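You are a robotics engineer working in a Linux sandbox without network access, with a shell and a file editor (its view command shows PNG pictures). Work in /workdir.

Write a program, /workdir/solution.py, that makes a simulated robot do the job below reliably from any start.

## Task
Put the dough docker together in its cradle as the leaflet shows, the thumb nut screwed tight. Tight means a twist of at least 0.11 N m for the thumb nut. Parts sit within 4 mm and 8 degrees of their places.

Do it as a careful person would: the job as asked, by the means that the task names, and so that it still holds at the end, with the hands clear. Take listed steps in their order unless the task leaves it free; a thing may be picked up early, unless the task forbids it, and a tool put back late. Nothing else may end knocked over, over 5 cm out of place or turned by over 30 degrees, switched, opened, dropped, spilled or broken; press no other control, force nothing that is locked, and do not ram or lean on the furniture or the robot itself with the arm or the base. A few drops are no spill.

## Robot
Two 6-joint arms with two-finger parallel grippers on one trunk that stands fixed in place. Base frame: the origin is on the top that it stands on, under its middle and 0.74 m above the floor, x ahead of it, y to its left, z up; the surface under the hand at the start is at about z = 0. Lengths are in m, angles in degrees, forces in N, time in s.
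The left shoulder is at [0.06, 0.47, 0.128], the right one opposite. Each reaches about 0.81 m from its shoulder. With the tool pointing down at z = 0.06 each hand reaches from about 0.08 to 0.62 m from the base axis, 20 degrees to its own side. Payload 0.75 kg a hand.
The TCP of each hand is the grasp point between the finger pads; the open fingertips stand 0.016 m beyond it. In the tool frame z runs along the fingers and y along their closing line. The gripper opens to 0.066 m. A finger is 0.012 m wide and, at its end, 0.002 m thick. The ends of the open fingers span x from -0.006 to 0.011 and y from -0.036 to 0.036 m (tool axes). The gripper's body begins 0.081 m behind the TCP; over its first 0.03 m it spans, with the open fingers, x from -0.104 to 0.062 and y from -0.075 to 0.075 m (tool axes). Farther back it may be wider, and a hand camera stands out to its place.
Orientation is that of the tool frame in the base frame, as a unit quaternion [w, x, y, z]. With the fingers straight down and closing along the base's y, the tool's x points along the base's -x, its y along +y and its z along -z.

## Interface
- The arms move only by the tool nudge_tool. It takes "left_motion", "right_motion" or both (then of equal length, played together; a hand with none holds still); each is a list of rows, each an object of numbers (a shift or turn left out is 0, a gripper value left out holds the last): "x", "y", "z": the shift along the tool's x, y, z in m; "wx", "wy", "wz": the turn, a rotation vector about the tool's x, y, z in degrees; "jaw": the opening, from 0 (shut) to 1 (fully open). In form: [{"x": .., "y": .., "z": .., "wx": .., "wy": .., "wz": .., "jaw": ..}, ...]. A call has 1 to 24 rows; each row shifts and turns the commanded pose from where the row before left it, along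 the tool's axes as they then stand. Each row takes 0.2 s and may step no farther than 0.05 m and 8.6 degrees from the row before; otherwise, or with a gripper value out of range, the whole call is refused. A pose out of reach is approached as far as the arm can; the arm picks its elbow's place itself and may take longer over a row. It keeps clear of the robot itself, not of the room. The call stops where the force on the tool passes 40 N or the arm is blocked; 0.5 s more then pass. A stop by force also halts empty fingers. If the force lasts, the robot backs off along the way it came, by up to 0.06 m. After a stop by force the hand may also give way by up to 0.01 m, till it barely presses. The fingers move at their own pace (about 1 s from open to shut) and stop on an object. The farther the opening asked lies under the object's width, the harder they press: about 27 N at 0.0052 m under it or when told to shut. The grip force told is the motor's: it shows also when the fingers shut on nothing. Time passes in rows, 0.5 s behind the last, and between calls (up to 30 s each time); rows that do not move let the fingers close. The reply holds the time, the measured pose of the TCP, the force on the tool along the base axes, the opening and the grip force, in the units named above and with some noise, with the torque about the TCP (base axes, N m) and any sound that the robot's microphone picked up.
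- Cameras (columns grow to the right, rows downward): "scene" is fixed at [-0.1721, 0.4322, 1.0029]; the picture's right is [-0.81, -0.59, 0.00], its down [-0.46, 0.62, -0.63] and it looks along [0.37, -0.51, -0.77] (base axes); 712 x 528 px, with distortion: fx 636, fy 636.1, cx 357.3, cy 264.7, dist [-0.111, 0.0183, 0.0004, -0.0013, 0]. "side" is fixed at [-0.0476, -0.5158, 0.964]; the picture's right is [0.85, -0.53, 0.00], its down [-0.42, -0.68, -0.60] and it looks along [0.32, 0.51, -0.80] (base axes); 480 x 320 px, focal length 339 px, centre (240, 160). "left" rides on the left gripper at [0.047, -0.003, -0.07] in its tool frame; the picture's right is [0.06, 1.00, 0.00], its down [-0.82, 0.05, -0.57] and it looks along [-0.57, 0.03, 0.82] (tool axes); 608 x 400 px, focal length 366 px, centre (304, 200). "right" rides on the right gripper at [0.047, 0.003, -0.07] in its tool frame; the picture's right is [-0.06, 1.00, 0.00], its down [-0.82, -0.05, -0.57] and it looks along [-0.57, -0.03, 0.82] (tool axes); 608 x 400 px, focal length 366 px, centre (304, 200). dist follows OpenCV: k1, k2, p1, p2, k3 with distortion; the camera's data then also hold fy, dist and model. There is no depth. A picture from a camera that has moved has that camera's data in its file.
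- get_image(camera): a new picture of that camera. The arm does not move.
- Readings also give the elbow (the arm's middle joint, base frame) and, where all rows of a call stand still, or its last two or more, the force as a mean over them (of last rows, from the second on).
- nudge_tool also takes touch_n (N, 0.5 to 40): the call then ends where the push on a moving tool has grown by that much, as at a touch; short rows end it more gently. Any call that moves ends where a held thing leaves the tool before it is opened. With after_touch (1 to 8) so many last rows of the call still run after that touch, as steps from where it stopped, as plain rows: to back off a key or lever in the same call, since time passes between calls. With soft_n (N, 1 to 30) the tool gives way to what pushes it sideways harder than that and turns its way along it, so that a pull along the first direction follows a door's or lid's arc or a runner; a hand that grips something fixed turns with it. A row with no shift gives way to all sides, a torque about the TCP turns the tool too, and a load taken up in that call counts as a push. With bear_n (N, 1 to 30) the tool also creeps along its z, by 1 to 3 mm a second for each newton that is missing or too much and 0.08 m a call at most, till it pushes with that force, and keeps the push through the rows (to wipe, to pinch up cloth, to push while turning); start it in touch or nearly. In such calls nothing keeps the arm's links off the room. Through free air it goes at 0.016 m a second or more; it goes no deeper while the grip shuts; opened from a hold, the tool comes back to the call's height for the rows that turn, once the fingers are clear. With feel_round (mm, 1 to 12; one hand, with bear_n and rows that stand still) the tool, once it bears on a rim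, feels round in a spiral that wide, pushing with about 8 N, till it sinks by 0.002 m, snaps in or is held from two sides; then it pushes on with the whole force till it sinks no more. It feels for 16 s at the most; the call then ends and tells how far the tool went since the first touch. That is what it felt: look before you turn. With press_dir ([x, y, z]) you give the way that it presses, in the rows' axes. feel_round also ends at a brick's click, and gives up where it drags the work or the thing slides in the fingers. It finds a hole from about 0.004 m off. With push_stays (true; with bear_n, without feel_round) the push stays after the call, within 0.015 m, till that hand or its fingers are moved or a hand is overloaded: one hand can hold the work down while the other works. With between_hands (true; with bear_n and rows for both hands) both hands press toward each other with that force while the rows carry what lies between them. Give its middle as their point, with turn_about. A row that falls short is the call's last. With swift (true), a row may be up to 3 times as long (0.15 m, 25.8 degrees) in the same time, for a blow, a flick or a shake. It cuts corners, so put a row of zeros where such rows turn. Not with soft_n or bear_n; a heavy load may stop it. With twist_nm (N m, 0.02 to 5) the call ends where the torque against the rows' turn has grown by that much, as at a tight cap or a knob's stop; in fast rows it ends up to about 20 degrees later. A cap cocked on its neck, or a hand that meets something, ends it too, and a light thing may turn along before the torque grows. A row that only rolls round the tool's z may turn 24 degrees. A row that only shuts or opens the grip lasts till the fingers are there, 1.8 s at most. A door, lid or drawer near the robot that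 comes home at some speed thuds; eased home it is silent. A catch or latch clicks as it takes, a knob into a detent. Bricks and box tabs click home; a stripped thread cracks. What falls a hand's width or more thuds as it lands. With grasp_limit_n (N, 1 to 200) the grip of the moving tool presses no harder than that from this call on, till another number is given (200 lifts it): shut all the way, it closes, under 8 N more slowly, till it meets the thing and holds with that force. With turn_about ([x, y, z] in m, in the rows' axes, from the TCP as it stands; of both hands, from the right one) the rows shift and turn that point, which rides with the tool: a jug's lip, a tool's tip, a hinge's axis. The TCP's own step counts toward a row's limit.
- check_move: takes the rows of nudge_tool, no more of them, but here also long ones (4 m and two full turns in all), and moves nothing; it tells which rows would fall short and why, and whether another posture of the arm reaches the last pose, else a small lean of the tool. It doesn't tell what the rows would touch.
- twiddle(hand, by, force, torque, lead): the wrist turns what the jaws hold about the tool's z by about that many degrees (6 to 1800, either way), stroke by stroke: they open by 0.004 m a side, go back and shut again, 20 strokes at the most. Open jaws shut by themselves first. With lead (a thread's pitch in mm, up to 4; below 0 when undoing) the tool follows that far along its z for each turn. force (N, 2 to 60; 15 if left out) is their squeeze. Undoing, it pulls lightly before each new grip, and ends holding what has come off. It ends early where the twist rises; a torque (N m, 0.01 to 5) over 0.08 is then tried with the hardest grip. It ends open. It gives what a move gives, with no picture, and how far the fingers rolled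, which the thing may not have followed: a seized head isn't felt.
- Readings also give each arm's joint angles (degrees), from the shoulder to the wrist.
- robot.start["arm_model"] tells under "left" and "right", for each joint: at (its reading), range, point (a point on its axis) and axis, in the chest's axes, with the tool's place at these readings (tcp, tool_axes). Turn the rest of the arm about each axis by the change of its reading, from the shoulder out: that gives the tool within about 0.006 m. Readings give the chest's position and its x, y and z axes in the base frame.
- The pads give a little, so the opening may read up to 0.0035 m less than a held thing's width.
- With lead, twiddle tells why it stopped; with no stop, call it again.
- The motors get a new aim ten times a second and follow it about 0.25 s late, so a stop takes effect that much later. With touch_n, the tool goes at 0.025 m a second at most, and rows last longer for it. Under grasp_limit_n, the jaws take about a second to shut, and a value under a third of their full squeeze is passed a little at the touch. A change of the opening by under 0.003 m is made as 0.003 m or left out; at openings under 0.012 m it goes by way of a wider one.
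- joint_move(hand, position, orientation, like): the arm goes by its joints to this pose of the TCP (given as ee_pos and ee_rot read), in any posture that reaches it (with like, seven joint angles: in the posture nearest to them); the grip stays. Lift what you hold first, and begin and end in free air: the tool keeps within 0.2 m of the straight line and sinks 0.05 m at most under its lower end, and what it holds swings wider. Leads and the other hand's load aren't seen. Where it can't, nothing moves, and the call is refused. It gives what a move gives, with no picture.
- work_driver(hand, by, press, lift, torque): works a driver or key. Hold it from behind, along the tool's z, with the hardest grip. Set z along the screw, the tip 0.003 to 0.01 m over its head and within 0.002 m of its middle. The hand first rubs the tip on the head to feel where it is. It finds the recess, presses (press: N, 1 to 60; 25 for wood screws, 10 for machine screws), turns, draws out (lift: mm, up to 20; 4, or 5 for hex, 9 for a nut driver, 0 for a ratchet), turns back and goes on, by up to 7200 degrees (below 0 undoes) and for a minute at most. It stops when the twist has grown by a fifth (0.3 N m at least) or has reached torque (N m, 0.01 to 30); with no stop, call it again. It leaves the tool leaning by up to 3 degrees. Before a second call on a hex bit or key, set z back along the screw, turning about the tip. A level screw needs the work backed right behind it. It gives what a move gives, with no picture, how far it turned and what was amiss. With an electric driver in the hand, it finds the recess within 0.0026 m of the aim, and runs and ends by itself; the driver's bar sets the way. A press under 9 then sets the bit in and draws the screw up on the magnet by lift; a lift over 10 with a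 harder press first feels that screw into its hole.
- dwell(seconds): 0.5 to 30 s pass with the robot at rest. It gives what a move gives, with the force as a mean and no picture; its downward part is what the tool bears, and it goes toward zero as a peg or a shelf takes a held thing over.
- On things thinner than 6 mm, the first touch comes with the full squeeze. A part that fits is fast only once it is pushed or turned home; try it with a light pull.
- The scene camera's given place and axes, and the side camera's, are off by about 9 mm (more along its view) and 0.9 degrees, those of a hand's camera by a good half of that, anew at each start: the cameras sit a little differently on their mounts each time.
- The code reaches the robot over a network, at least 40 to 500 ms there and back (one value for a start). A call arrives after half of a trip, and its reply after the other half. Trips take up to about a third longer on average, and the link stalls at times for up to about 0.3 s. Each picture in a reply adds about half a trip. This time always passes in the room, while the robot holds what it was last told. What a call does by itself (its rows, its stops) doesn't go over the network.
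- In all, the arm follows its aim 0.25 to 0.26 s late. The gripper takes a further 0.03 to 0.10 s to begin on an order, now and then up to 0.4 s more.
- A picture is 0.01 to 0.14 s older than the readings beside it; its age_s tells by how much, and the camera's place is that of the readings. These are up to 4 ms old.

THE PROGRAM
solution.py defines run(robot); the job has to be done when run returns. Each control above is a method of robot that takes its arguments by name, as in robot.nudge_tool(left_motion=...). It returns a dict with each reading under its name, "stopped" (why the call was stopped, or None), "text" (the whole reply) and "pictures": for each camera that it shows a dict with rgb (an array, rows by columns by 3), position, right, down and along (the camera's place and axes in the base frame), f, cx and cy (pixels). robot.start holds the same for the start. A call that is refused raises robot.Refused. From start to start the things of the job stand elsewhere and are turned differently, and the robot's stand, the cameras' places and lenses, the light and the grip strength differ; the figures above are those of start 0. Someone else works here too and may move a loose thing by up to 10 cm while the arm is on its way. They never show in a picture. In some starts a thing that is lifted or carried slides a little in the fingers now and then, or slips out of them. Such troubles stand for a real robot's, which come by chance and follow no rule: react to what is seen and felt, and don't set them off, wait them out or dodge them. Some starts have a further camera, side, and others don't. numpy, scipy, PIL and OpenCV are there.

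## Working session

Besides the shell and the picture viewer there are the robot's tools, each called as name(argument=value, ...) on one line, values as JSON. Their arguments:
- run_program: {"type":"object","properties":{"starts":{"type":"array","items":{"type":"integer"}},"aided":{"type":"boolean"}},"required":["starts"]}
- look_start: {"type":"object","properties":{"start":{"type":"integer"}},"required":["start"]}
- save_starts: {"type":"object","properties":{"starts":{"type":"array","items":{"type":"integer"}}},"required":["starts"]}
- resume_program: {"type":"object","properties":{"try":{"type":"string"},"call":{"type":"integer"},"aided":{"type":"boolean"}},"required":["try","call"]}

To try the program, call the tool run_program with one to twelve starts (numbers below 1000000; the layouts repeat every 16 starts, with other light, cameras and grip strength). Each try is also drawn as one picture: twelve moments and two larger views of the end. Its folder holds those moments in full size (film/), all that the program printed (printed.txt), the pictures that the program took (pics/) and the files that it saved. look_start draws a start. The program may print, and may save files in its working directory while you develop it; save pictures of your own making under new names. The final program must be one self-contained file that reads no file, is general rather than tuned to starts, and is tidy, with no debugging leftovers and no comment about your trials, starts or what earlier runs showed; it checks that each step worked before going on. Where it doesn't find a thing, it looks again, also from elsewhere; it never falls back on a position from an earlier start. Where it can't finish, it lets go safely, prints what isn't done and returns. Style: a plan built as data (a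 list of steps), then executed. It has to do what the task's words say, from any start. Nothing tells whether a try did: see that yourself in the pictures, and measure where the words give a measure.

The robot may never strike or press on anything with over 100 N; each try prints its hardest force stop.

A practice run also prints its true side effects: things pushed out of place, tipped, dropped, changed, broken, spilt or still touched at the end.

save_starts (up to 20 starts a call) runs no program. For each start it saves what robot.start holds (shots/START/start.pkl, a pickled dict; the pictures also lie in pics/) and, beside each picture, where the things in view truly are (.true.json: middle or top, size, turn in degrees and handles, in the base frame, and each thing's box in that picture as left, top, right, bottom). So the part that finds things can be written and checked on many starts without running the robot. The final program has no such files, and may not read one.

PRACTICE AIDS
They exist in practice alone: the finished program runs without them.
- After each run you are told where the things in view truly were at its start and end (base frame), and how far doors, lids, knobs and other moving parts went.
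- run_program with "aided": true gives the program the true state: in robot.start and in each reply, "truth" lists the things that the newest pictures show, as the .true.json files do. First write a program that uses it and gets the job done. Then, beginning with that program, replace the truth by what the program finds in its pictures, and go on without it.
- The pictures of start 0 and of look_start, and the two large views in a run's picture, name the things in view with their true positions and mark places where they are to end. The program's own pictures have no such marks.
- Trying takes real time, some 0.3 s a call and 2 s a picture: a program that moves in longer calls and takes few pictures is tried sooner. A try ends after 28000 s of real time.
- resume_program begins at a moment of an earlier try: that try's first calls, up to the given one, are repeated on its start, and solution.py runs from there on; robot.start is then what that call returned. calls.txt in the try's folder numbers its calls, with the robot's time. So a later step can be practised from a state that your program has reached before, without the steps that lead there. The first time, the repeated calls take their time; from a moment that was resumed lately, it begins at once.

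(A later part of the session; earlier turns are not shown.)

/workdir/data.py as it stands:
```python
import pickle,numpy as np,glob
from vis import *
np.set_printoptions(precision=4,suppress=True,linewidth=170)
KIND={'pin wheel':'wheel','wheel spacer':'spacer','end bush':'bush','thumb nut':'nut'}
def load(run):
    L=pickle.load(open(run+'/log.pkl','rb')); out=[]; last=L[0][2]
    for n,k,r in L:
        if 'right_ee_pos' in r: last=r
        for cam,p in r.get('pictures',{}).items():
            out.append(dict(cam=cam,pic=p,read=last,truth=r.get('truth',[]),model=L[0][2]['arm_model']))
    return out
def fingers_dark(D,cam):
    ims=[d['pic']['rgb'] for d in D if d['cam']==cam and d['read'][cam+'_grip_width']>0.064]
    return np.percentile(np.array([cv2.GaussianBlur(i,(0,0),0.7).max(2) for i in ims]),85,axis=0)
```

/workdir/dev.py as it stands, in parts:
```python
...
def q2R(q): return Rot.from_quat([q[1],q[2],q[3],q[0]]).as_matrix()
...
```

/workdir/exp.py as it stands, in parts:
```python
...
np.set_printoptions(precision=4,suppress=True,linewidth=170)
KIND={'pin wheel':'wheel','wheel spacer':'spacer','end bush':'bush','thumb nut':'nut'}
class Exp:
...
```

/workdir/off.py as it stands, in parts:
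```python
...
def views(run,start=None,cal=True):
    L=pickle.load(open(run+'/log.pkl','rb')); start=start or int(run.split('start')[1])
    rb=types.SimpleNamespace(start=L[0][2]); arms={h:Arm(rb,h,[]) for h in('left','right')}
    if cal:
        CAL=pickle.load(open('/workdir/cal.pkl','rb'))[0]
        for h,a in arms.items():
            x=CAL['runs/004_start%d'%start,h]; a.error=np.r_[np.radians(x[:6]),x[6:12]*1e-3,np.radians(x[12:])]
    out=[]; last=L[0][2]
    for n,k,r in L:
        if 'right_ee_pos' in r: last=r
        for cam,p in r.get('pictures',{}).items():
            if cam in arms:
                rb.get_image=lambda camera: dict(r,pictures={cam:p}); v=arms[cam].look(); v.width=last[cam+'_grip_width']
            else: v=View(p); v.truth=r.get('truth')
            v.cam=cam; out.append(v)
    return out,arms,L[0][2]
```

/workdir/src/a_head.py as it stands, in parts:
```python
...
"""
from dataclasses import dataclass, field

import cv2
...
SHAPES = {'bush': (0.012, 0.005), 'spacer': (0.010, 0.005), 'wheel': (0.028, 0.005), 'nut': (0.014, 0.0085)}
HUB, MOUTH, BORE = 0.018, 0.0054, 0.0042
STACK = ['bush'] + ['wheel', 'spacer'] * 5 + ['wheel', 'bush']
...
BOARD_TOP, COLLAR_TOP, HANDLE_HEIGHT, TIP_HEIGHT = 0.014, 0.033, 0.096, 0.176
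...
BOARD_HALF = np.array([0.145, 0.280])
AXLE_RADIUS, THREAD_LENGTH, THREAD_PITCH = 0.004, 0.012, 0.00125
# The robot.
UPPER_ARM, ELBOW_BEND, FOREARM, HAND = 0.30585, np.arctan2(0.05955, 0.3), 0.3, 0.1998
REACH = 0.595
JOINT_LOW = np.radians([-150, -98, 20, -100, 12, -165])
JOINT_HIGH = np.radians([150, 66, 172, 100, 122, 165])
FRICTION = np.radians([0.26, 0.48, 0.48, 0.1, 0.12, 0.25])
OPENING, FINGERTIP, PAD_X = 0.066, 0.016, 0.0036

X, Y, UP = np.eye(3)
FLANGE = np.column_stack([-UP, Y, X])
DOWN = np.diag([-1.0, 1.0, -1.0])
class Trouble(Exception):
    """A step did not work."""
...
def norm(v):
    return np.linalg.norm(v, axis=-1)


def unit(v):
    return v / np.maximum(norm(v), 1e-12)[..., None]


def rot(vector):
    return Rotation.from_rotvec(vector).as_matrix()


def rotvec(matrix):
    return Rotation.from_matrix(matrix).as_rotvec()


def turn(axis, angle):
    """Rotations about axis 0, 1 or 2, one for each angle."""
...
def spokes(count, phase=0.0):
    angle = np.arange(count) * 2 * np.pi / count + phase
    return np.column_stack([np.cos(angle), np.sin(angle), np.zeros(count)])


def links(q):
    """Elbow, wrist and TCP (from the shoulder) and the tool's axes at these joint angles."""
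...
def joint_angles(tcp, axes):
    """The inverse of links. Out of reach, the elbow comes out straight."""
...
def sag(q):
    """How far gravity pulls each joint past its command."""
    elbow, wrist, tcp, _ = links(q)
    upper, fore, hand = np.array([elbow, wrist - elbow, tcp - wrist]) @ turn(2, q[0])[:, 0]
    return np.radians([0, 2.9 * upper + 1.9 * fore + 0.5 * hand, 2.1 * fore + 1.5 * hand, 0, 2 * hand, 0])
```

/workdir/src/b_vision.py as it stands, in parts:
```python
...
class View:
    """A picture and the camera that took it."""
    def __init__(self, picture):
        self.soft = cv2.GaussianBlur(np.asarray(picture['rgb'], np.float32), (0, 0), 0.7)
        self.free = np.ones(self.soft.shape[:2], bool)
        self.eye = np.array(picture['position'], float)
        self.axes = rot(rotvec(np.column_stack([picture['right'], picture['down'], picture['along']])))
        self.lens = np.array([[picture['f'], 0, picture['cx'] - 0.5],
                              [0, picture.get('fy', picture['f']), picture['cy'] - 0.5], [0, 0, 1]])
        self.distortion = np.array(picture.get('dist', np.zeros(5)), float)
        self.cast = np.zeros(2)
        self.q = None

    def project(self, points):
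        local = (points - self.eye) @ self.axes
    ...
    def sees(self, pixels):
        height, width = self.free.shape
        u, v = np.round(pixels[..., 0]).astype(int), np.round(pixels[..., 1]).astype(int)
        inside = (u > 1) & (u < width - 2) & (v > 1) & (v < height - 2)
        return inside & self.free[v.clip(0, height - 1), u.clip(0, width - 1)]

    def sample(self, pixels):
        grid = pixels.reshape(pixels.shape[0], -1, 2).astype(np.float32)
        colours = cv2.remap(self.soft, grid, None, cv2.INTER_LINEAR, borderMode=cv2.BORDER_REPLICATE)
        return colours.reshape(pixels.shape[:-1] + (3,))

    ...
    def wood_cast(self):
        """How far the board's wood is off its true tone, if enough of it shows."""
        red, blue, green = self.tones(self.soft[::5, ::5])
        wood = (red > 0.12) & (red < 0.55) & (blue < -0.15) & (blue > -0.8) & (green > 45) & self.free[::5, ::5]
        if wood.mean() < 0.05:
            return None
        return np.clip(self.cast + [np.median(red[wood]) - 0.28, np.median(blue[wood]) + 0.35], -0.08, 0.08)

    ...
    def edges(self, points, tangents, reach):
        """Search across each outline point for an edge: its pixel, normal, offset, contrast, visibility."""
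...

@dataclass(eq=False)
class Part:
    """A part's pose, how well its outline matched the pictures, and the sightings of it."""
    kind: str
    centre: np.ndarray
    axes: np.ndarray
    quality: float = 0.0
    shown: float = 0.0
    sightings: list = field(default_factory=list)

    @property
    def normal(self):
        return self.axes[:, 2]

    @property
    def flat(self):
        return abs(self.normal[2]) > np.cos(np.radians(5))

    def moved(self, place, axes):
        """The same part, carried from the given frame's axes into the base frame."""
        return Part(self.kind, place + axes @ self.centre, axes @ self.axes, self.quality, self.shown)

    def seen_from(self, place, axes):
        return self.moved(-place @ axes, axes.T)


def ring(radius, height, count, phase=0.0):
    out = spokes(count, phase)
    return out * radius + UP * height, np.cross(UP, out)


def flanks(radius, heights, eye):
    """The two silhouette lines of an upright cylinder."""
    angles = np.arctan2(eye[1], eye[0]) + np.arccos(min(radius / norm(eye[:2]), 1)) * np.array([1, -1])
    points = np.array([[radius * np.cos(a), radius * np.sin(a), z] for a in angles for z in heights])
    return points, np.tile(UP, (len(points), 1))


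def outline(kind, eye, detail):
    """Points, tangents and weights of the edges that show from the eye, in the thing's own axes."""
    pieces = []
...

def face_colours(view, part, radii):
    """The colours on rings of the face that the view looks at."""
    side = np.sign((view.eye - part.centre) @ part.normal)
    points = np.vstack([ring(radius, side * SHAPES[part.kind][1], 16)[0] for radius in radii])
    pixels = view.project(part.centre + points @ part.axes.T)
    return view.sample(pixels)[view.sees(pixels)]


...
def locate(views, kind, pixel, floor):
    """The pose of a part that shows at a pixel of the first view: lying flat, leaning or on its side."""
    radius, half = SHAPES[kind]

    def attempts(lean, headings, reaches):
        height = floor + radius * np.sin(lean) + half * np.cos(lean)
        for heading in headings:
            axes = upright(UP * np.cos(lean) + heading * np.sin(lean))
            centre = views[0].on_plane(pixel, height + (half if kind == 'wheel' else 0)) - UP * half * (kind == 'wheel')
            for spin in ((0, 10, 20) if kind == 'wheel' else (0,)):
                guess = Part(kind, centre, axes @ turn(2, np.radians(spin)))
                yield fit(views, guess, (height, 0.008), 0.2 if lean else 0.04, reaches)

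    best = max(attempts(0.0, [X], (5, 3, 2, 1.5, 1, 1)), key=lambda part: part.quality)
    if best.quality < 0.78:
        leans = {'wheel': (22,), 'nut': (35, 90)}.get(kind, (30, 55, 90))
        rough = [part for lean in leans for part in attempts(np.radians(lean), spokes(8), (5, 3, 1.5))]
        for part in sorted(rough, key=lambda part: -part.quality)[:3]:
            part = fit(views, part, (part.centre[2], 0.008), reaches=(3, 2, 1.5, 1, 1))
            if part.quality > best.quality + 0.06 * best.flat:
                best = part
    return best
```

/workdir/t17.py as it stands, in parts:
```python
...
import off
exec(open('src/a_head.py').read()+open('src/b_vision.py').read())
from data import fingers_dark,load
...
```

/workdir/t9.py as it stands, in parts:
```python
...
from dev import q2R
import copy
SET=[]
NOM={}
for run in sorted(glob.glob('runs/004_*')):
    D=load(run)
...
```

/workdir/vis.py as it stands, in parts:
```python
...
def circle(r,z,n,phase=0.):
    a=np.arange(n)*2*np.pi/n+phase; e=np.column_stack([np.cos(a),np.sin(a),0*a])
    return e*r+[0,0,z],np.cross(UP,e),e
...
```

View /workdir/v/m.png

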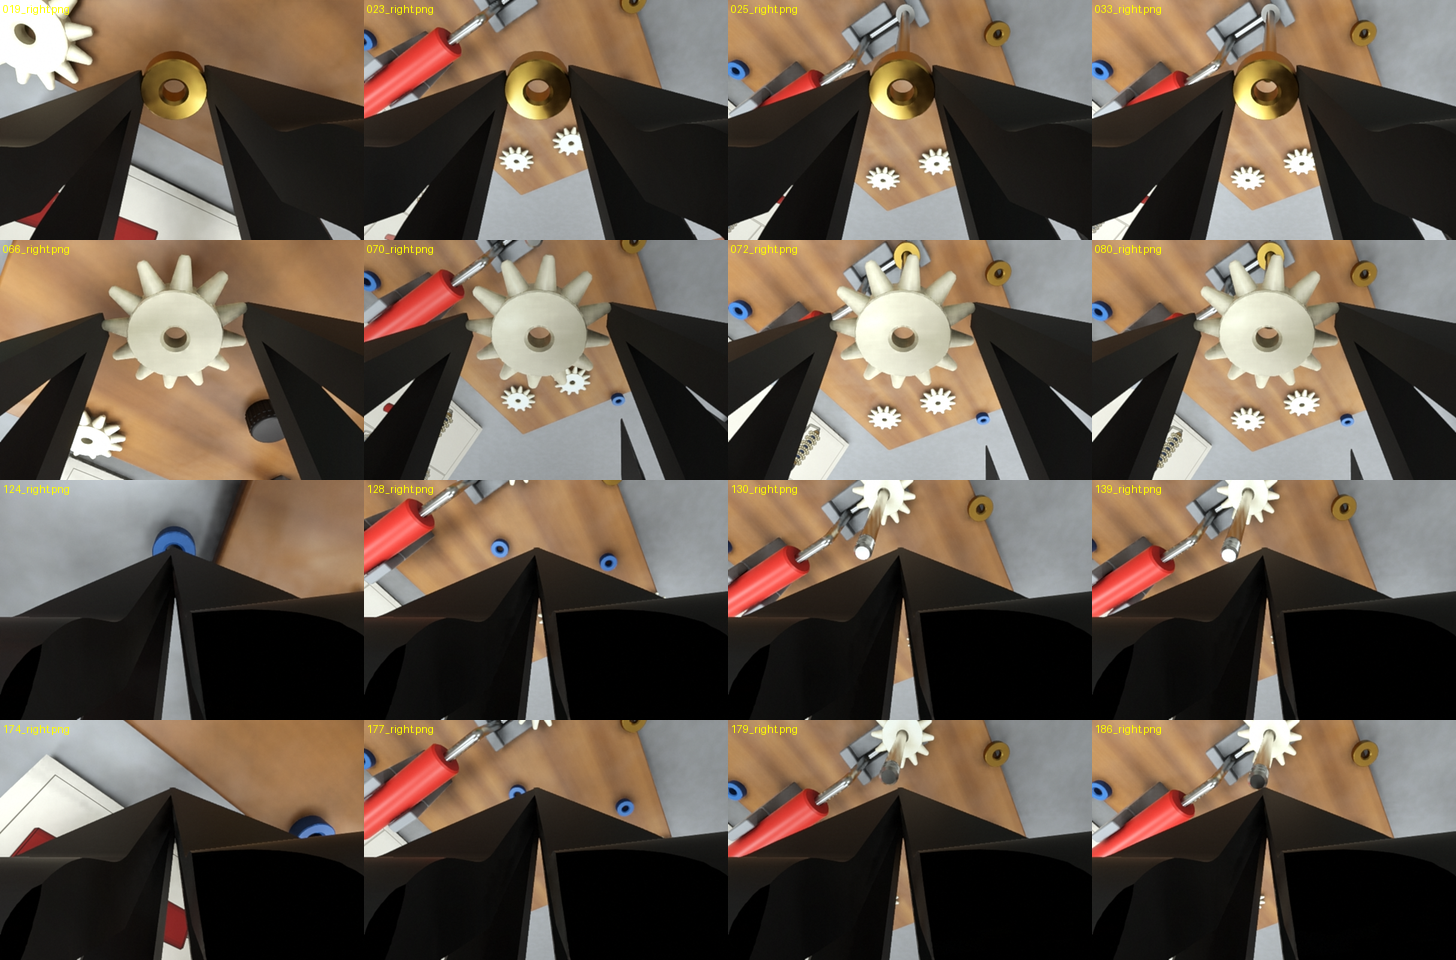

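```bash
cd /workdir && cat > t20.py <<'E'
import pickle,numpy as np
exec(open('src/a_head.py').read())
np.set_printoptions(precision=4,suppress=True,linewidth=170)
for s in range(0,16,3):
    S=pickle.load(open(f'shots/{s}/start.pkl','rb'))
    for h in('left','right'):
        w,x,y,z=S[h+'_ee_rot']; R=Rotation.from_quat([x,y,z,w]).as_matrix(); p=S['pictures'][h]
        A=np.column_stack([p['right'],p['down'],p['along']])
        print(s,h,(np.array(p['position'])-S[h+'_ee_pos'])@R,np.degrees(rotvec(R.T@A)),p['f'],p['rgb'].shape,S['chest position'],p.get('dist'))
print(S['arm_model']['right']); print(p.keys(),p['position'],p['right'])
E
python3 t20.py; python3 t9.py | tail -22
```

```text
0 left [ 0.0482 -0.0023 -0.0712] [-27.9943 -26.3635  83.6738] 366.1 (400, 608, 3) [0.0001, 0.0001, 0.1282] None
0 right [ 0.0471  0.0019 -0.0708] [-26.8217 -28.4014  90.2069] 366.1 (400, 608, 3) [0.0001, 0.0001, 0.1282] None
3 left [ 0.0464 -0.0033 -0.0715] [-28.0861 -26.4349  83.5712] 366.1 (400, 608, 3) [-0.0001, -0.0001, 0.1279] None
3 right [ 0.0471  0.0036 -0.0711] [-26.8569 -28.4994  90.2071] 366.1 (400, 608, 3) [-0.0001, -0.0001, 0.1279] None
6 left [ 0.0461 -0.003  -0.0712] [-28.055  -26.5495  83.5703] 366.1 (400, 608, 3) [-0.0001, 0.0001, 0.1281] None
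6 right [ 0.0473  0.0034 -0.0712] [-26.8686 -28.5465  90.2408] 366.1 (400, 608, 3) [-0.0001, 0.0001, 0.1281] None
9 left [ 0.0465 -0.003  -0.071 ] [-28.1771 -26.4946  83.4872] 366.1 (400, 608, 3) [-0.0, 0.0002, 0.128] None
9 right [ 0.0473  0.0033 -0.0708] [-26.9352 -28.6389  90.1161] 366.1 (400, 608, 3) [-0.0, 0.0002, 0.128] None
12 left [ 0.0494 -0.0037 -0.0692] [-28.0689 -26.3657  83.6147] 366.1 (400, 608, 3) [-0.0002, 0.0001, 0.1281] None
12 right [ 0.0469  0.0031 -0.0709] [-26.8536 -28.4029  90.3225] 366.1 (400, 608, 3) [-0.0002, 0.0001, 0.1281] None
15 left [ 0.0469 -0.0019 -0.0708] [-28.016  -26.4816  83.625 ] 366.1 (400, 608, 3) [0.0001, 0.0, 0.1281] None
15 right [ 0.048   0.0029 -0.0712] [-26.8433 -28.445   90.2139] 366.1 (400, 608, 3) [0.0001, 0.0, 0.1281] None
{'at': [60.5, 18.56, 0.0, 51.89, 0.08, 110.75, 60.03], 'range': [[-175.0, 175.0], [-104.0, 70.0], [0.0, 0.0], [2.0, 178.0], [-175.0, 175.0], [-105.0, 126.0], [-175.0, 175.0]], 'point': [[0.06, -0.47, -0.048], [0.06, -0.47, 0.0], [0.06, -0.47, 0.0], [0.1348, -0.3378, 0.2655], [0.2276, -0.1737, 0.3324], [0.274, -0.0917, 0.3659], [0.2728, -0.0936, 0.2612]], 'axis': [[0.0, 0.0, 1.0], [-0.8703, 0.4925, 0.0], [0.0, 0.0, 0.0], [-0.8703, 0.4925, 0.0], [0.4641, 0.8202, 0.3347], [-0.8706, 0.492, 0.0013], [-0.0114, -0.0175, -0.9998]], 'slides': [False, False, False, False, False, False, False], 'tcp': [0.2718, -0.0952, 0.1662], 'tool_axes': [[-0.9999, -0.0077, 0.0108], [-0.0079, 0.9998, -0.0174], [-0.0106, -0.0175, -0.9998]]}
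dict_keys(['position', 'right', 'down', 'along', 'f', 'cx', 'cy', 'age_s', 'rgb']) [ 0.2246 -0.0913  0.3656] [ 0.0514  0.9985 -0.018 ]
right [-1.5133 -2.1857 -6.2449] [ 0.  -4.5  1.9  3.7 -0.4 -6.2 -1.5  7.7]
left [-3.4191  5.4186 -6.2443] [ 0.6 -6.   1.6  3.8  0.  -5.  -2.2  8. ]
right [-6.8896 -1.4934  4.9985] [-0.2 -6.6  2.4  4.7 -0.1 -5.3 -2.   8.1]
25 [ 4.803   0.1174 15.973  -4.8115  0.1546 16.0431  1.8249  0.2634 -0.0983 -0.3294  0.0889] 0.5324632496103475
14 [ 5.0378  0.1205 16.0202 -4.9456  0.1624 16.0624  1.9165  0.4205 -0.1791 -0.344   0.094 ] 0.5544572215656554
8 [ 4.6326  0.1729 15.9988 -4.627  -0.1254 15.567   1.33    0.3875 -0.1451 -0.3841  0.1065] 0.4771297428058859
5 [ 4.8643  0.2091 16.     -4.8643  0.0144 15.3299  0.9495  0.3716 -0.109  -0.3642  0.1018] 0.4357935620182397
3 [ 4.8991  0.2073 16.     -4.8991  0.0098 15.2923  0.6438  0.3662 -0.0963 -0.3665  0.1025] 0.36472182309356466
2 [ 4.9251  0.1824 16.     -4.9251  0.0071 15.3966  0.4664  0.3654 -0.0872 -0.367   0.1027] 0.29227400560957045
1.5 [ 4.9484  0.1625 16.     -4.9484  0.0089 15.4893  0.2935  0.3661 -0.0798 -0.3664  0.1025] 0.24878714958374737
[[  1.5119  -1.0877  -3.6744   0.1826   0.2346   0.1563]
 [-11.7983   2.798    7.9179   0.4741  -0.3765   0.6054]
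 [ -7.553   -1.9388   3.7262  -0.3774  -0.1792  -0.1146]
 [ -8.8843   3.7079  -1.7214  -0.184   -0.2926  -0.5466]
 [  2.9516   2.2626  -8.7211  -0.1065   0.4371  -0.7737]
 [ -8.7592   1.3689   5.0546  -0.0139  -0.3818  -0.2161]
 [ -8.1928   5.214    1.2825  -0.1643  -0.1403   0.012 ]
 [ -0.3868   0.4146   2.819   -0.1693  -0.736    0.4282]
 [ -3.3118  -1.5722   8.1174   0.2171   0.5125   0.4868]
 [ -1.6699  -2.1747  -6.1781   0.1192   0.0812  -0.3299]
 [ -3.7473   5.8621  -6.1144   0.2218  -0.2608   0.4255]
 [ -6.2524  -1.2634   5.364   -0.4938  -0.1356   0.221 ]] [-4.6744  1.1326  0.656  -0.0245 -0.1031  0.0295] [4.4241 2.7178 5.5475 0.266  0.3465 0.418 ]
```

```bash
cd /workdir && cat > t21.py <<'E'
from data import *
from dev import q2R
for run in sorted(glob.glob('runs/004_*')):
    D=load(run)
    for h in('left','right'):
        E=np.array([(np.array(d['pic']['position'])-d['read'][h+'_ee_pos'])@q2R(d['read'][h+'_ee_rot']) for d in D if d['cam']==h])*1e3
        print(run,h,len(E),E[0].round(1),np.median(E,0).round(1),E[1:].std(0).round(2))
L=pickle.load(open('runs/004_start1/log.pkl','rb'))
print([ (n,list(r.get('pictures',{}))) for n,k,r in L[:12]])
print([k for k in [r for n,k,r in L if n=='get_image'][0]])
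E
python3 t21.py
```

```text
runs/004_start1 left 22 [ 47.2  -2.2 -70.8] [ 47.4  -2.2 -70.5] [0.52 0.4  0.44]
runs/004_start1 right 25 [ 48.    3.2 -70.6] [ 47.7   3.2 -70.3] [0.3  0.21 0.36]
runs/004_start11 left 27 [ 47.9  -2.7 -71.1] [ 47.9  -3.  -70.7] [0.33 0.43 0.38]
runs/004_start11 right 20 [ 47.1   2.2 -70.7] [ 47.7   2.6 -70.4] [0.34 0.25 0.25]
runs/004_start13 left 22 [ 47.1  -3.4 -70.9] [ 46.7  -3.3 -70.7] [0.45 0.47 0.57]
runs/004_start13 right 21 [ 46.8   3.  -70.7] [ 46.8   3.  -70.7] [0.3  0.42 0.5 ]
runs/004_start3 left 16 [ 46.4  -3.3 -71.5] [ 46.5  -2.9 -71.1] [0.38 0.91 0.34]
runs/004_start3 right 23 [ 47.1   3.6 -71.1] [ 47.    3.4 -71. ] [0.4  0.48 0.43]
runs/004_start4 left 18 [ 48.1  -3.  -71. ] [ 47.8  -3.  -70.7] [0.31 0.38 0.51]
runs/004_start4 right 25 [ 47.1   2.4 -71. ] [ 47.2   2.5 -70.7] [0.32 0.29 0.53]
runs/004_start7 left 18 [ 46.7  -3.8 -71. ] [ 46.7  -3.5 -70.9] [0.5  0.47 0.52]
runs/004_start7 right 23 [ 46.8   2.9 -70.9] [ 46.8   2.8 -70.7] [0.42 0.45 0.5 ]
[('start', ['scene', 'right', 'left', 'side']), ('joint_move', []), ('joint_move', []), ('get_image', ['scene']), ('get_image', ['side']), ('nudge_tool', []), ('get_image', ['right']), ('nudge_tool', []), ('get_image', ['right']), ('nudge_tool', []), ('get_image', ['right']), ('nudge_tool', [])]
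['stopped', 'text', 'taken', 'truth', 'pictures']
```

```bash
cd /workdir && cat > t21.py <<'E'
from data import *
from dev import q2R
for run in sorted(glob.glob('runs/004_*'))+['runs/007_start1']:
    D=load(run)
    for h in('left','right'):
        H=[d for d in D if d['cam']==h][1:]
        if len(H)<12: continue
        R=np.array([q2R(d['read'][h+'_ee_rot']) for d in H]); y=np.array([np.array(d['pic']['position'])-d['read'][h+'_ee_pos'] for d in H])*1e3
        A=np.concatenate([R,np.tile(np.eye(3),(len(R),1,1))],2).reshape(-1,6); e0=np.array([47.2,2.9*(1 if h=='right' else -1),-70.7,0,0,0])
        x=np.linalg.lstsq(np.vstack([A,np.diag([.01,.01,.5,.01,.01,.01])]),np.r_[y.ravel()-A@e0,np.zeros(6)],rcond=None)[0]
        r=(y.ravel()-A@(x+e0)).reshape(-1,3)
        print(run,h,x.round(2),r.std(0).round(2),np.median(abs(r),0).round(2))
L=pickle.load(open('runs/007_start1/log.pkl','rb'))
print([r for n,k,r in L if n=='get_image'][0]['text'][:300],[r for n,k,r in L if n=='get_image'][0]['taken'])
E
python3 t21.py
```

```text
runs/004_start1 left [ 0.24  0.01 -0.1   0.59  0.58 -0.35] [0.15 0.39 0.43] [0.13 0.17 0.34]
runs/004_start1 right [ 0.23 -0.04  0.03 -0.35  0.24 -0.41] [0.13 0.22 0.36] [0.1  0.11 0.31]
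runs/004_start11 left [ 0.17  0.11  0.37 -0.64  0.27  0.39] [0.17 0.15 0.38] [0.13 0.12 0.28]
runs/004_start11 right [ 0.17  0.02 -0.19  0.05 -0.47 -0.43] [0.19 0.22 0.26] [0.09 0.1  0.22]
runs/004_start13 left [ 0.07  0.03 -0.06  0.21 -0.82 -0.19] [0.18 0.29 0.54] [0.09 0.18 0.43]
runs/004_start13 right [ 0.15 -0.09  0.05  0.49  0.4  -0.11] [0.17 0.24 0.48] [0.13 0.1  0.32]
runs/004_start3 left [ 0.18  0.06 -0.12  1.13 -0.6   0.22] [0.18 0.24 0.3 ] [0.11 0.14 0.22]
runs/004_start3 right [ 0.24 -0.1  -0.02  0.23  0.81  0.15] [0.18 0.19 0.41] [0.09 0.1  0.3 ]
runs/004_start4 left [ 0.23  0.05 -0.48 -0.49 -0.12 -0.68] [0.17 0.34 0.5 ] [0.16 0.22 0.33]
runs/004_start4 right [ 0.06 -0.14 -0.06  0.19 -0.31 -0.32] [0.17 0.31 0.53] [0.11 0.2  0.39]
runs/004_start7 left [ 0.28 -0.06  0.22  0.42 -0.88  0.3 ] [0.2  0.3  0.49] [0.15 0.13 0.33]
runs/004_start7 right [ 0.06 -0.18 -0.46  0.5   0.46 -0.64] [0.16 0.41 0.48] [0.13 0.2  0.32]
runs/007_start1 left [ -0.06 -10.39   0.01  10.93   0.51   0.6 ] [0.21 0.1  0.18] [0.14 0.1  0.16]
runs/007_start1 right [ 0.06 -0.15  0.06 -0.58  0.14 -0.01] [0.17 0.14 0.23] [0.11 0.13 0.15]
taken 
```

```bash
cd /workdir && cp cal.pkl cal_keep.pkl && python3 t11.py | tail -26 && cp cal_keep.pkl cal.pkl
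```

```text
left [np.float64(0.04727), np.float64(-0.00301), np.float64(-0.07079)] [[0.0594, 0.9982, -0.0002], [-0.8163, 0.0485, -0.5757], [-0.5746, 0.0344, 0.8177]]
('runs/004_start1', 'left') 55 0.29 [-0.7   0.21  0.26  1.98  1.02 -2.24  5.92 -1.76 -1.12  5.43 -0.92 -4.23  0.09  0.08  0.01] 
      mount-finger [ 3.92  0.17 -0.55] sd [0.33 0.53 0.93] fingerrot [0.18 0.23 0.16]
('runs/004_start1', 'right') 66 0.42 [ 0.39 -0.17 -0.11 -1.28 -0.84  2.12 -2.82  1.15 -2.38 -8.01  2.4   7.78  0.23  0.02  0.05] 
      mount-finger [ 3.79 -0.4  -0.13] sd [0.22 0.42 0.77] fingerrot [ 0.47 -0.38  0.61]
('runs/004_start11', 'left') 70 0.42 [ 0.01  0.37  0.2  -0.05  0.81 -0.61  5.75 -0.47  1.69 -4.06 -2.08  3.92 -0.45 -0.34 -0.24] 
      mount-finger [ 3.49 -0.14  0.19] sd [0.22 0.4  0.87] fingerrot [-0.38 -0.18 -0.11]
('runs/004_start11', 'right') 53 0.49 [ 0.27  0.26 -0.8  -0.86 -0.5   0.82 -5.16  2.12 -1.36 -4.65  3.86  0.   -0.29 -0.39 -0.26] 
      mount-finger [4.24 0.15 1.72] sd [0.31 0.46 0.74] fingerrot [-0.18 -0.29 -0.55]
('runs/004_start13', 'left') 65 0.30 [-0.39  0.16  0.27  0.98  0.16  3.96  2.26  0.08  0.47  6.28  3.86 -8.29 -0.02 -0.35 -0.18] 
      mount-finger [3.33 1.6  0.43] sd [0.24 0.47 0.84] fingerrot [-0.11  0.44 -0.77]
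('runs/004_start13', 'right') 53 0.34 [-1.51 -0.36  0.09  4.7   0.72  0.53  1.96 -3.68 -2.57 -5.03  0.82  4.03 -0.25 -0.2  -0.13] 
      mount-finger [ 3.73 -0.55 -1.02] sd [0.31 0.5  0.79] fingerrot [-0.01 -0.38 -0.22]
('runs/004_start3', 'left') 28 0.25 [ 1.23 -0.61  0.2  -3.82  2.63 -2.34  8.45  2.95 -3.19 -4.79  4.75  1.14 -0.21 -0.11 -0.15] 
      mount-finger [ 3.4  -0.46 -0.15] sd [0.56 0.54 1.11] fingerrot [-0.16 -0.14  0.01]
('runs/004_start3', 'right') 76 0.29 [-0.63  0.04 -0.17  1.95  2.52  0.89  7.84 -1.95 -1.5   3.59 -0.62  3.31 -0.4  -0.03  0.  ] 
      mount-finger [ 3.98 -1.04  0.49] sd [0.21 0.43 0.67] fingerrot [-0.17 -0.74  0.43]
('runs/004_start4', 'left') 36 0.32 [-0.51 -0.03 -0.27  1.6   1.63  1.76  4.9  -2.19 -3.38  0.38 -1.03  8.16  0.28  0.24  0.21] 
      mount-finger [3.69 0.54 0.04] sd [0.38 0.6  0.84] fingerrot [0.22 0.51 0.49]
('runs/004_start4', 'right') 68 0.23 [ 0.66  0.24 -0.4  -2.19  1.5   1.85  2.47  2.09 -1.82  1.3  -2.44 -6.41  0.19  0.06  0.09] 
      mount-finger [ 2.97 -0.26 -0.23] sd [0.24 0.47 0.74] fingerrot [ 0.12  0.08 -0.33]
('runs/004_start7', 'left') 48 0.26 [-0.26  0.1  -0.03  0.93 -2.07  1.99 -6.64 -0.95 -0.69 -0.54  5.67 -5.79  0.23 -0.06 -0.03] 
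      mount-finger [ 3.21 -0.2   0.32] sd [0.41 0.52 0.97] fingerrot [ 0.22 -0.26  0.43]
('runs/004_start7', 'right') 79 0.37 [ 0.39  0.35 -0.24 -0.88 -1.92  0.94 -7.51 -0.74 -0.05 -2.94 -1.11  5.14 -0.47  0.04  0.05] 
      mount-finger [ 3.32  0.16 -0.22] sd [0.23 0.44 0.66] fingerrot [-0.49 -0.14  0.22]
[ 3.59 -0.04  0.07] [0.35 0.63 0.64] [-0.09  0.05 -0.08  0.25  0.47  0.81  1.45 -0.28 -1.33 -1.09  1.1   0.73 -0.09 -0.09 -0.05] [0.7  0.29 0.31 2.16 1.49 1.74 5.4  1.93 1.44 4.37 2.74 5.42 0.27 0.19 0.14]
```

```bash
cd /workdir && python3 - <<'E'
import re
s=open('src/a_head.py').read()
s=s.replace('''from dataclasses import dataclass, field
''','''import copy
import heapq
from dataclasses import dataclass, field
''')
s=s.replace('''UPPER_ARM, ELBOW_BEND, FOREARM, HAND = 0.30585, np.arctan2(0.05955, 0.3), 0.3, 0.1998
REACH = 0.595
JOINT_LOW = np.radians([-150, -98, 20, -100, 12, -165])
''','''SHOULDER = np.array([0.06, 0.47, 0.128])
UPPER_ARM, ELBOW_BEND, FOREARM, HAND = 0.30585, np.arctan2(0.05955, 0.3), 0.3, 0.1998
CAMERA_PLACE = np.array([0.0473, -0.0029, -0.0707])
CAMERA_AXES = np.array([[0.0597, 0.9982, 0], [-0.8164, 0.0487, -0.5755], [-0.5744, 0.0344, 0.8179]]).T
JOINT_LOW = np.radians([-150, -98, 24, -100, 12, -165])
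''')
s=s.replace('''OPENING, FINGERTIP, PAD_X = 0.066, 0.016, 0.0036
''','''OPENING, FINGERTIP, PAD_X = 0.066, 0.016, 0.0036
# How far the readings may be off: the joints' zeros, the shoulder's place, the camera's turn.
ERROR_SPREAD = np.r_[np.radians([1, 0.5, 0.5, 2.5, 2, 2]), 0.005, 0.004, 0.003, np.radians([0.35] * 3)]
''')
open('src/a_head.py','w').write(s)

s=open('src/b_vision.py').read()
s=s.replace('''        self.q = None

''','''        self.arm = self.q = self.grip = None

''')
s=s.replace('''    def sample(self, pixels):''','''    def hide(self, points):
        """Leave out what the hull of these points covers."""
        points = points[(points - self.eye) @ self.axes[:, 2] > 0.008]
        if len(points) > 2:
            hull = cv2.convexHull(np.round(self.project(points)).astype(np.int32))
            cover = cv2.fillConvexPoly(np.zeros(self.free.shape, np.uint8), hull, 1)
            self.free = self.free & (cv2.polylines(cover, [hull], True, 1, 5) == 0)

    def sample(self, pixels):''')
a=s.index('@dataclass(eq=False)\nclass Part'); b=s.index('def face_colours')
s=s[:a]+'''@dataclass(eq=False)
class Part:
    """A thing's pose and how well its outline matched the pictures."""
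    kind: str
    centre: np.ndarray
    axes: np.ndarray
    quality: float = 0.0
    shown: float = 0.0

    @property
    def normal(self):
        return self.axes[:, 2]

    @property
    def flat(self):
        return abs(self.normal[2]) > np.cos(np.radians(6))

    def moved(self, place, axes):
        """The same part, carried from the given frame into the base frame."""
        return Part(self.kind, place + axes @ self.centre, axes @ self.axes, self.quality, self.shown)

    def seen_from(self, place, axes):
        return self.moved(-place @ axes, axes.T)

    def facing(self, way):
        """The same pose, with the normal on the side of a direction."""
        return Part(self.kind, self.centre, self.axes @ DOWN, self.quality, self.shown) if self.normal @ way < 0 else self


def ring(radius, height, count, phase=0.0):
    out = spokes(count, phase)
    return out * radius + UP * height, np.cross(UP, out)


def stretch(start, end, count):
    start, end = np.array(start), np.array(end)
    return np.linspace(start, end, count), np.tile(end - start, (count, 1))


def flanks(radius, low, high, count, eye):
    """The two silhouette lines of an upright cylinder."""
    angles = np.arctan2(eye[1], eye[0]) + np.arccos(min(radius / norm(eye[:2]), 1)) * np.array([1, -1])
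    return [stretch(*[[radius * np.cos(a), radius * np.sin(a), z] for z in (low, high)], count) for a in angles]


def outline(kind, eye, detail=False):
    """Points, tangents and weights of the edges that show from the eye, in the thing's own axes."""
    pieces = []

    def add(*edges, weight=1.0, keep=slice(None)):
        pieces.extend((points[keep], ways[keep], np.full(len(points[keep]), weight)) for points, ways in edges)

    def facing(edge):
        return (unit(eye - edge[0]) * unit(edge[0] * [1, 1, 0])).sum(1)

    side = np.sign(eye[2])
    if kind == 'fingers':
        for y in (-1, 1):
            add(stretch([0.0071, y * 0.0331, 0.0159], [0.0001, y * 0.0330, 0.0156], 8),
                stretch([0.0093, y * 0.0333, 0.0140], [0.0166, y * 0.0317, -0.0060], 12),
                stretch([-0.0021, y * 0.0332, 0.0135], [-0.0160, y * 0.0371, -0.0245], 16))
    elif kind == 'board':
        for out, along in ((X, Y), (-X, Y), (Y, X), (-Y, X)):
            middle, half = out[:2] * BOARD_HALF, along[:2] * (BOARD_HALF - 0.01)
            depth = -BOARD_TOP * ((eye[:2] - middle) @ out[:2] > 0)
            add(stretch([*(middle - half), depth], [*(middle + half), depth], 24))
    elif kind == 'tip':
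        shoulder, foot = ring(AXLE_RADIUS, -0.0012, 24), ring(AXLE_RADIUS, -THREAD_LENGTH, 24)
        add(ring(0.0029, 0, 16), *flanks(AXLE_RADIUS, -0.011, -0.002, 8, eye))
        add(shoulder, keep=facing(shoulder) < 0.05)
        add(foot, weight=0.5, keep=facing(foot) > 0.1)
    elif kind == 'wheel':
        out = spokes(12)
        across, sight = unit(np.cross(out, eye - out * 0.027)), unit(eye - out * 0.027)
        add(*[(out * (0.0195 + 0.0075 * share) + way * (0.0036 - 0.0019 * share), out * 0.0075 - way * 0.0019)
              for way in (across, -across) for share in (0.35, 0.85)])
        aslant = (out * sight).sum(1, keepdims=True)
        add((out * 0.027 + unit(out - sight * aslant) * 0.001 + unit(out * aslant - sight) * aslant * 0.0007, across))
        add(ring(HUB - 0.0002, side * 0.0048, 12, np.pi / 12), weight=0.5)
    else:
        radius, half = SHAPES[kind]
        bevel = 0.0009 if kind == 'nut' else 0.0
        foot = ring(radius - bevel, -side * (half - bevel / 2), 36)
        add(ring(radius - bevel, side * (half - bevel / 2), 36))
        add(foot, weight=1.0 if kind == 'nut' else 0.5, keep=facing(foot) > 0.2)
        if norm(eye[:2]) > 0.4 * abs(eye[2]):
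            add(*flanks(radius, -0.6 * half, 0.6 * half, 4, eye))
    if detail and kind in STACK and abs(eye[2]) > 0.3 * norm(eye):
        add(ring(MOUTH, side * 0.005, 24))
    return [np.concatenate(column) for column in zip(*pieces)]


def fit(views, guess, spread=(1, 1, 0.008), steady=0.04, reaches=(4, 3, 2, 1.5, 1, 1)):
    """Draw a pose onto the edges in the views; spread (m) and steady (rad) tie it to the guess."""
    centre, axes = guess.centre, guess.axes
    for reach in reaches:
        rows = [np.diag([100.0, 100, 100, 2, 2, 2]), np.eye(3, 6) / np.array(spread)[:, None],
                np.hstack([np.zeros((2, 3)), axes[:, :2].T]) / steady]
        targets = [np.zeros(6), (guess.centre - centre) / spread, np.cross(axes[:, 2], guess.normal) @ axes[:, :2] / steady]
        matched = shown = total = 0.0
        for view in views:
            scale = view.scale(centre)
            points, tangents, weights = outline(guess.kind, (view.eye - centre) @ axes, reach <= 2 and scale > 1500)
            points = points @ axes.T
            span = reach * np.clip(scale / 2500, 1, 2)
            pixels, normals, offsets, contrast, seen = view.edges(centre + points, tangents @ axes.T, span)
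            shifts = view.project(centre + points[:, None] + np.eye(3) * 1e-4) - pixels[:, None]
            slopes = (shifts * normals[:, None]).sum(2) * 1e4
            trust = weights * np.sqrt(np.clip(contrast / 0.1, 0, 1) / (1 + (2 * offsets / span) ** 2))
            rows.append(np.hstack([slopes, np.cross(points, slopes)]) * trust[:, None])
            targets.append(offsets * trust)
            matched += weights @ (np.clip(contrast / 0.06, 0, 1) * np.exp(-0.5 * (offsets / (0.8 * span)) ** 2))
            shown, total = shown + weights @ seen, total + weights.sum()
        step = np.linalg.lstsq(np.vstack(rows), np.concatenate(targets), rcond=None)[0]
        centre, axes = centre + step[:3], rot(step[3:]) @ axes
    return Part(guess.kind, centre, axes, matched / max(shown, 0.6 * total), shown / total)


def scan(views, guess, shifts, count):
    """The few shifts of a guess, well apart, under whose outline the pictures have most contrast."""
    score = np.zeros(len(shifts))
    for view in views:
        points, tangents, weights = outline(guess.kind, (view.eye - guess.centre) @ guess.axes)
        points = guess.centre + points @ guess.axes.T
        normals = view.edges(points, tangents @ guess.axes.T, 1)[1] * 1.5
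        pixels = view.project(points + shifts[:, None])
        inner, outer = view.sample(pixels - normals), view.sample(pixels + normals)
        contrast = norm(outer - inner) / ((outer + inner).mean(2) / 2 + 30)
        score += (np.minimum(contrast, 0.3) * view.sees(pixels)) @ weights
    for _ in range(count):
        best = shifts[score.argmax()]
        score[norm(shifts - best) < 0.002] = 0
        yield Part(guess.kind, guess.centre + best, guess.axes)


def lattice(*ranges):
    """All combinations of some rows of values."""
    return np.stack(np.meshgrid(*ranges, indexing='ij'), -1).reshape(-1, len(ranges))


'''+s[b:]
s=s.replace("yield fit(views, guess, (height, 0.008), 0.2 if lean else 0.04, reaches)","yield fit(views, guess, steady=0.2 if lean else 0.04, reaches=reaches)")
s=s.replace("part = fit(views, part, (part.centre[2], 0.008), reaches=(3, 2, 1.5, 1, 1))","part = fit(views, part, steady=1.0, reaches=(3, 2, 1.5, 1, 1))")
open('src/b_vision.py','w').write(s)
E
cat > src/c_arm.py <<'E'
# ---------------------------------------------------------------- the arms

def finger_corners(width, side):
    """Points whose hull holds one finger, in the tool frame."""
    return np.array([[PAD_X + x * (0.0052 + 0.37 * depth), side * (width / 2 + y), FINGERTIP - depth]
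                     for depth in (0, 0.02, 0.04, 0.06) for x in (-1, 1) for y in (0, 0.003 + 0.3 * depth)])


class Arm:
    """One arm: its readings, what is known of their errors, and its moves."""

    def __init__(self, robot, side):
        self.robot, self.side = robot, side
        self.mirror = np.array([1, 1 if side == 'left' else -1, 1])
        self.shoulder = SHOULDER * self.mirror
        self.camera_place = CAMERA_PLACE * self.mirror
        self.camera_axes = rot(rotvec(CAMERA_AXES * self.mirror[:, None] * self.mirror[[1, 0, 2]]))
        self.error, self.camera_shift, self.cast = np.zeros(12), np.zeros(3), np.zeros(2)
        self.bias, self.reading_offsets = np.zeros(6), [np.zeros(3)]
        self.held = None
        self.note(robot.start)
        self.lose_aim()

    def note(self, reply):
        w, x, y, z = reply[f'{self.side}_ee_rot']
        self.read_place = np.array(reply[f'{self.side}_ee_pos'])
        self.q = joint_angles(self.read_place - np.median(self.reading_offsets, 0) - self.shoulder,
                              Rotation.from_quat([x, y, z, w]).as_matrix())
        self.width = reply[f'{self.side}_grip_width']
        self.force = np.array(reply[f'{self.side}_wrist_force'])
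        self.torque = np.array(reply[f'{self.side}_wrist_torque'])

    def lose_aim(self):
        """After a stop the commanded pose is only roughly known."""
        self.aim, self.aim_known = links(self.q - sag(self.q))[2:], False

    def pose(self, q=None):
        """Where the TCP truly is, and the tool's axes."""
        _, _, tcp, axes = links((self.q if q is None else q) + self.error[:6])
        return tcp + self.shoulder + self.error[6:9], axes

    def solve(self, tcp, axes):
        return joint_angles(tcp - self.shoulder - self.error[6:9], axes) - self.error[:6]

    @staticmethod
    def allows(q):
        return ((q > JOINT_LOW) & (q < JOINT_HIGH)).all(-1)

    def stretch_to(self, tcp, axes):
        """Joint angles for a pose; the tool leans outward as far as it must to get there."""
        for _ in range(40):
            q = self.solve(tcp, axes)
            if q[2] > JOINT_LOW[2] + 0.1 and q[4] < JOINT_HIGH[4] - 0.02:
                break
            axes = rot(0.025 * unit(np.cross(axes[:, 2], tcp - self.shoulder))) @ axes
        return q

    def heading(self, point):
        return np.degrees(np.arctan2(point[1] - self.shoulder[1], point[0] - self.shoulder[0]))

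    # Moves

    def jump(self, q):
        """Go by the joints through free air; this also fixes the commanded pose."""
        _, _, tcp, axes = links(q - sag(q))
        x, y, z, w = Rotation.from_matrix(axes).as_quat().tolist()
        reply = self.robot.joint_move(hand=self.side, position=(tcp + self.shoulder).tolist(), orientation=[w, x, y, z])
        self.aim, self.aim_known = (tcp, axes), True
        self.accept(reply)

    def accept(self, reply):
        self.note(reply)
        if reply['stopped']:
            self.lose_aim()
            raise Trouble(f"the {self.side} arm stopped: {reply['stopped']}")

    def play(self, rows, **options):
        for first in range(0, len(rows), 24):
            self.accept(self.robot.nudge_tool(**{f'{self.side}_motion': rows[first:first + 24]}, **options))

    def rows_to(self, q):
        (start, axes), self.aim = self.aim, links(q)[2:]
        shift, twist = self.aim[0] - start, rotvec(axes.T @ self.aim[1])
        count = int(max(norm(shift) / 0.049, norm(twist) / np.radians(8.5))) + 1
        steps = [np.r_[shift @ axes @ rot(twist * i / count), np.degrees(twist)] / count for i in range(count)]
        return [dict(zip(('x', 'y', 'z', 'wx', 'wy', 'wz'), step.tolist())) for step in steps]

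    def follow(self, path, still=0, learn=False):
        """Drive through joint angles, making up for the joints' sag and friction."""
        rows, last = [], self.q
        for q in path:
            way = np.clip((q - last) / np.radians(0.1), -1, 1)
            way, last = way * (abs(way) > 0.6), q
            rows += self.rows_to(q - sag(q) - self.bias + FRICTION * way)
        self.play(rows + [{'x': 0.0}] * still)
        if learn:
            self.bias = np.clip(self.bias + 0.4 * (self.q - last) * (way != 0), -0.012, 0.012)
        if norm(self.pose()[0] - self.pose(last)[0]) > 0.015:
            raise Trouble(f'the {self.side} arm is held up')

    def line(self, tcp, axes, step=0.012, **options):
        """Move straight; gives how far off the TCP has come to rest."""
        start, start_axes = self.pose()
        twist = rotvec(start_axes.T @ axes)
        count = int(max(norm(tcp - start) / step, norm(twist) / 0.1)) + 1
        shares = np.arange(1, count + 1)[:, None] / count
        self.follow(self.solve(start + shares * (tcp - start), start_axes @ rot(shares * twist)), **options)
        return self.pose()[0] - tcp

    def settle(self, tcp, axes, across=0.001, along=0.0015):
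        """Repeat a small move in free air until the TCP rests close enough."""
        for _ in range(12):
            miss = (self.pose()[0] - tcp) @ axes
            if norm(miss[:2]) < across and abs(miss[2]) < along:
                return
            self.line(tcp, axes, learn=True)
            across, along = across * 1.05, along * 1.05

    def jaws(self, width, **options):
        self.play([{'jaw': float(np.clip(width / OPENING, 0, 1))}], **options)

    # The hand camera

    def mount(self):
        """The camera's true place and axes in the tool frame."""
        twist, pivot = rot(self.error[9:]), np.array([PAD_X, 0, FINGERTIP])
        return pivot + twist @ (self.camera_place + self.camera_shift - pivot), twist @ self.camera_axes

    def camera(self, q):
        (tcp, axes), (place, lens) = self.pose(q), self.mount()
        return tcp + axes @ place, axes @ lens

    def look(self):
        view = View(self.robot.get_image(camera=self.side)['pictures'][self.side])
        axes = view.axes @ self.camera_axes.T
        tcp = view.eye - axes @ self.camera_place
        self.reading_offsets.append(self.read_place - tcp)
        view.arm, view.q, view.grip = self, joint_angles(tcp - self.shoulder, axes), self.width
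        return self.register(view)

    def register(self, view):
        """Bring a view up to date with the calibration, and leave the fingers out of it."""
        view.eye, view.axes = self.mount()
        view.free, view.cast = np.ones_like(view.free), self.cast
        for side in (-1, 1):
            view.hide(finger_corners(view.grip, side))
        view.eye, view.axes = self.camera(view.q)
        return view

    def in_tool_frame(self, view):
        view = copy.copy(view)
        view.eye, view.axes = self.mount()
        return view

    def calibrate_camera(self, views):
        """Find the camera's place from the open fingers, which alone stay dark in all views, and its cast."""
        still = self.in_tool_frame(views[0])
        shade = np.percentile([view.soft.max(2) for view in views], 80, axis=0).clip(35, 100)
        still.soft, still.free = np.dstack([shade.astype(np.float32)] * 3), np.ones_like(still.free)
        guesses = [Part('fingers', shift, np.eye(3)) for shift in lattice(*[(-0.007, 0, 0.007)] * 3)]
        fingers = max((fit([still], guess, (1, 1, 1), 0.003, (10, 6, 4, 2, 1, 1)) for guess in guesses),
                      key=lambda part: part.quality)
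        if fingers.quality < 0.6:
            raise Trouble(f'the {self.side} camera does not show the fingers')
        pivot = np.array([PAD_X, 0, FINGERTIP])
        self.camera_shift = self.camera_shift - (fingers.centre + fingers.axes @ pivot - pivot)
        casts = [cast for cast in (self.register(view).wood_cast() for view in views) if cast is not None]
        self.cast = np.median(casts, 0) if casts else self.cast
        return fingers.quality
E
cat > lib.py <<'E'
import glob,pickle,types,time,sys
for _f in sorted(glob.glob('/workdir/src/[a-y]_*.py')): exec(compile(open(_f).read(),_f,'exec'))
np.set_printoptions(precision=4,suppress=True,linewidth=170)
KIND={'pin wheel':'wheel','wheel spacer':'spacer','end bush':'bush','thumb nut':'nut'}
def old_views(run):
    """views of an old log, through the new Arm class"""
    L=pickle.load(open(run+'/log.pkl','rb')); rb=types.SimpleNamespace(start=L[0][2]); arms={h:Arm(rb,h) for h in('left','right')}; out=[]
    for n,k,r in L[1:]:
        if 'right_ee_pos' in r:
            for a in arms.values(): a.note(r)
        for cam in r.get('pictures',{}):
            if cam in arms:
                rb.get_image=lambda camera: r; v=arms[cam].look(); v.truth=r.get('truth'); out.append(v)
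    return out,arms,L[0][2]
def draw(v,parts=(),mask=True):
    im=np.clip(v.soft,0,255).astype(np.uint8)[...,::-1].copy()
    if mask: im[~v.free]=im[~v.free]//2+np.array([70,0,70],np.uint8)
    for p in parts:
        P=outline(p.kind,(v.eye-p.centre)@p.axes,True)[0]
        for u in v.project(p.centre+P@p.axes.T):
            if abs(u).max()<2000: cv2.circle(im,tuple(int(round(x*16)) for x in u),10,(0,255,0) if p.quality>0.6 else (0,0,255),-1,cv2.LINE_AA,4)
        u=v.project(p.centre)
        if abs(u).max()<2000: cv2.putText(im,'%s %.2f'%(p.kind[0],p.quality),(int(u[0])+12,int(u[1])-12),0,0.45,(255,255,0),1)
    return im
def sheet(ims,cols,path='v/m.png',s=1):
    ims=[cv2.resize(i,None,fx=s,fy=s,interpolation=cv2.INTER_AREA if s<1 else cv2.INTER_CUBIC) for i in ims]; ims+=[np.zeros_like(ims[0])]*(-len(ims)%cols)
    cv2.imwrite(path,np.vstack([np.hstack(ims[i:i+cols]) for i in range(0,len(ims),cols)]))
E
cat > t22.py <<'E'
from lib import *
CAL=pickle.load(open('cal.pkl','rb'))[0]; D=[]; ims=[]
for st in (1,3,4,7,11,13):
    V,arms,S=old_views('runs/004_start%d'%st)
    for h,a in arms.items():
        H=[v for v in V if v.arm is a]; t=time.time()
        q=a.calibrate_camera([v for v in H if v.grip>0.064][:7]); d=a.camera_shift*1e3-CAL['runs/004_start%d'%st,h][9:12]; D.append(d)
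        print(st,h,round(q,2),(a.camera_shift*1e3).round(1),d.round(1),a.cast,round(time.time()-t,2),np.median(a.reading_offsets,0)*1e3)
        if st in(1,13): ims+=[draw(a.register(v)) for v in [H[1]]+H[-4:-2]]
print(np.mean(D,0),np.std(D,0)); sheet(ims,3,s=0.7)
E
python3 t22.py
```

```text
1 left 0.93 [ 5.2 -0.7 -3.3] [-0.2  0.3  0.9] [-0.0054 -0.0021] 0.2 [-0.4366 -0.6978  0.1622]
1 right 0.77 [-7.7  2.5  9.1] [0.3 0.1 1.4] [-0.0337  0.043 ] 0.2 [ 0.4604 -0.1494  0.4089]
3 left 0.88 [-4.8  4.9  1.4] [-0.   0.2  0.3] [ 0.0425 -0.0207] 0.19 [-0.9815  0.4562 -0.322 ]
3 right 0.92 [ 2.9 -0.9  3.2] [-0.7 -0.3 -0.1] [-0.0027  0.0461] 0.2 [-0.0498 -0.625  -0.1993]
4 left 0.9 [ 0.5 -0.6  8.5] [0.1 0.4 0.4] [-0.0008  0.0598] 0.2 [ 0.5393 -0.0282  0.0046]
4 right 0.99 [ 2.  -2.2 -5.5] [0.7 0.2 0.9] [-0.0074  0.08  ] 0.19 [-0.3183  0.3423  0.    ]
7 left 0.95 [ 0.1  5.4 -5.5] [ 0.7 -0.2  0.3] [-0.0326  0.0403] 0.19 [-0.2837  0.8361 -0.2337]
7 right 0.96 [-3.3 -1.5  5.5] [-0.3 -0.4  0.4] [-0.0534  0.0667] 0.19 [-0.5518 -0.2469  0.0259]
11 left 0.9 [-4.5 -2.3  4. ] [-0.4 -0.2  0.1] [ 0.0462 -0.08  ] 0.19 [ 0.6321 -0.3704 -0.1142]
11 right 0.8 [-5.6  2.9 -1.4] [-0.9 -0.9 -1.4] [ 0.0428 -0.064 ] 0.19 [-0.042   0.5515  0.2084]
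13 left 0.96 [ 6.3  2.9 -8.7] [-0.  -1.  -0.4] [-0.0466  0.0055] 0.19 [-0.3087  0.8826 -0.0166]
13 right 0.85 [-5.1  0.7  5.8] [-0.1 -0.1  1.8] [-0.0522  0.0263] 0.19 [-0.6572 -0.2507 -0.0031]
[-0.0789 -0.1629  0.3834] [0.465  0.4262 0.7875]
```

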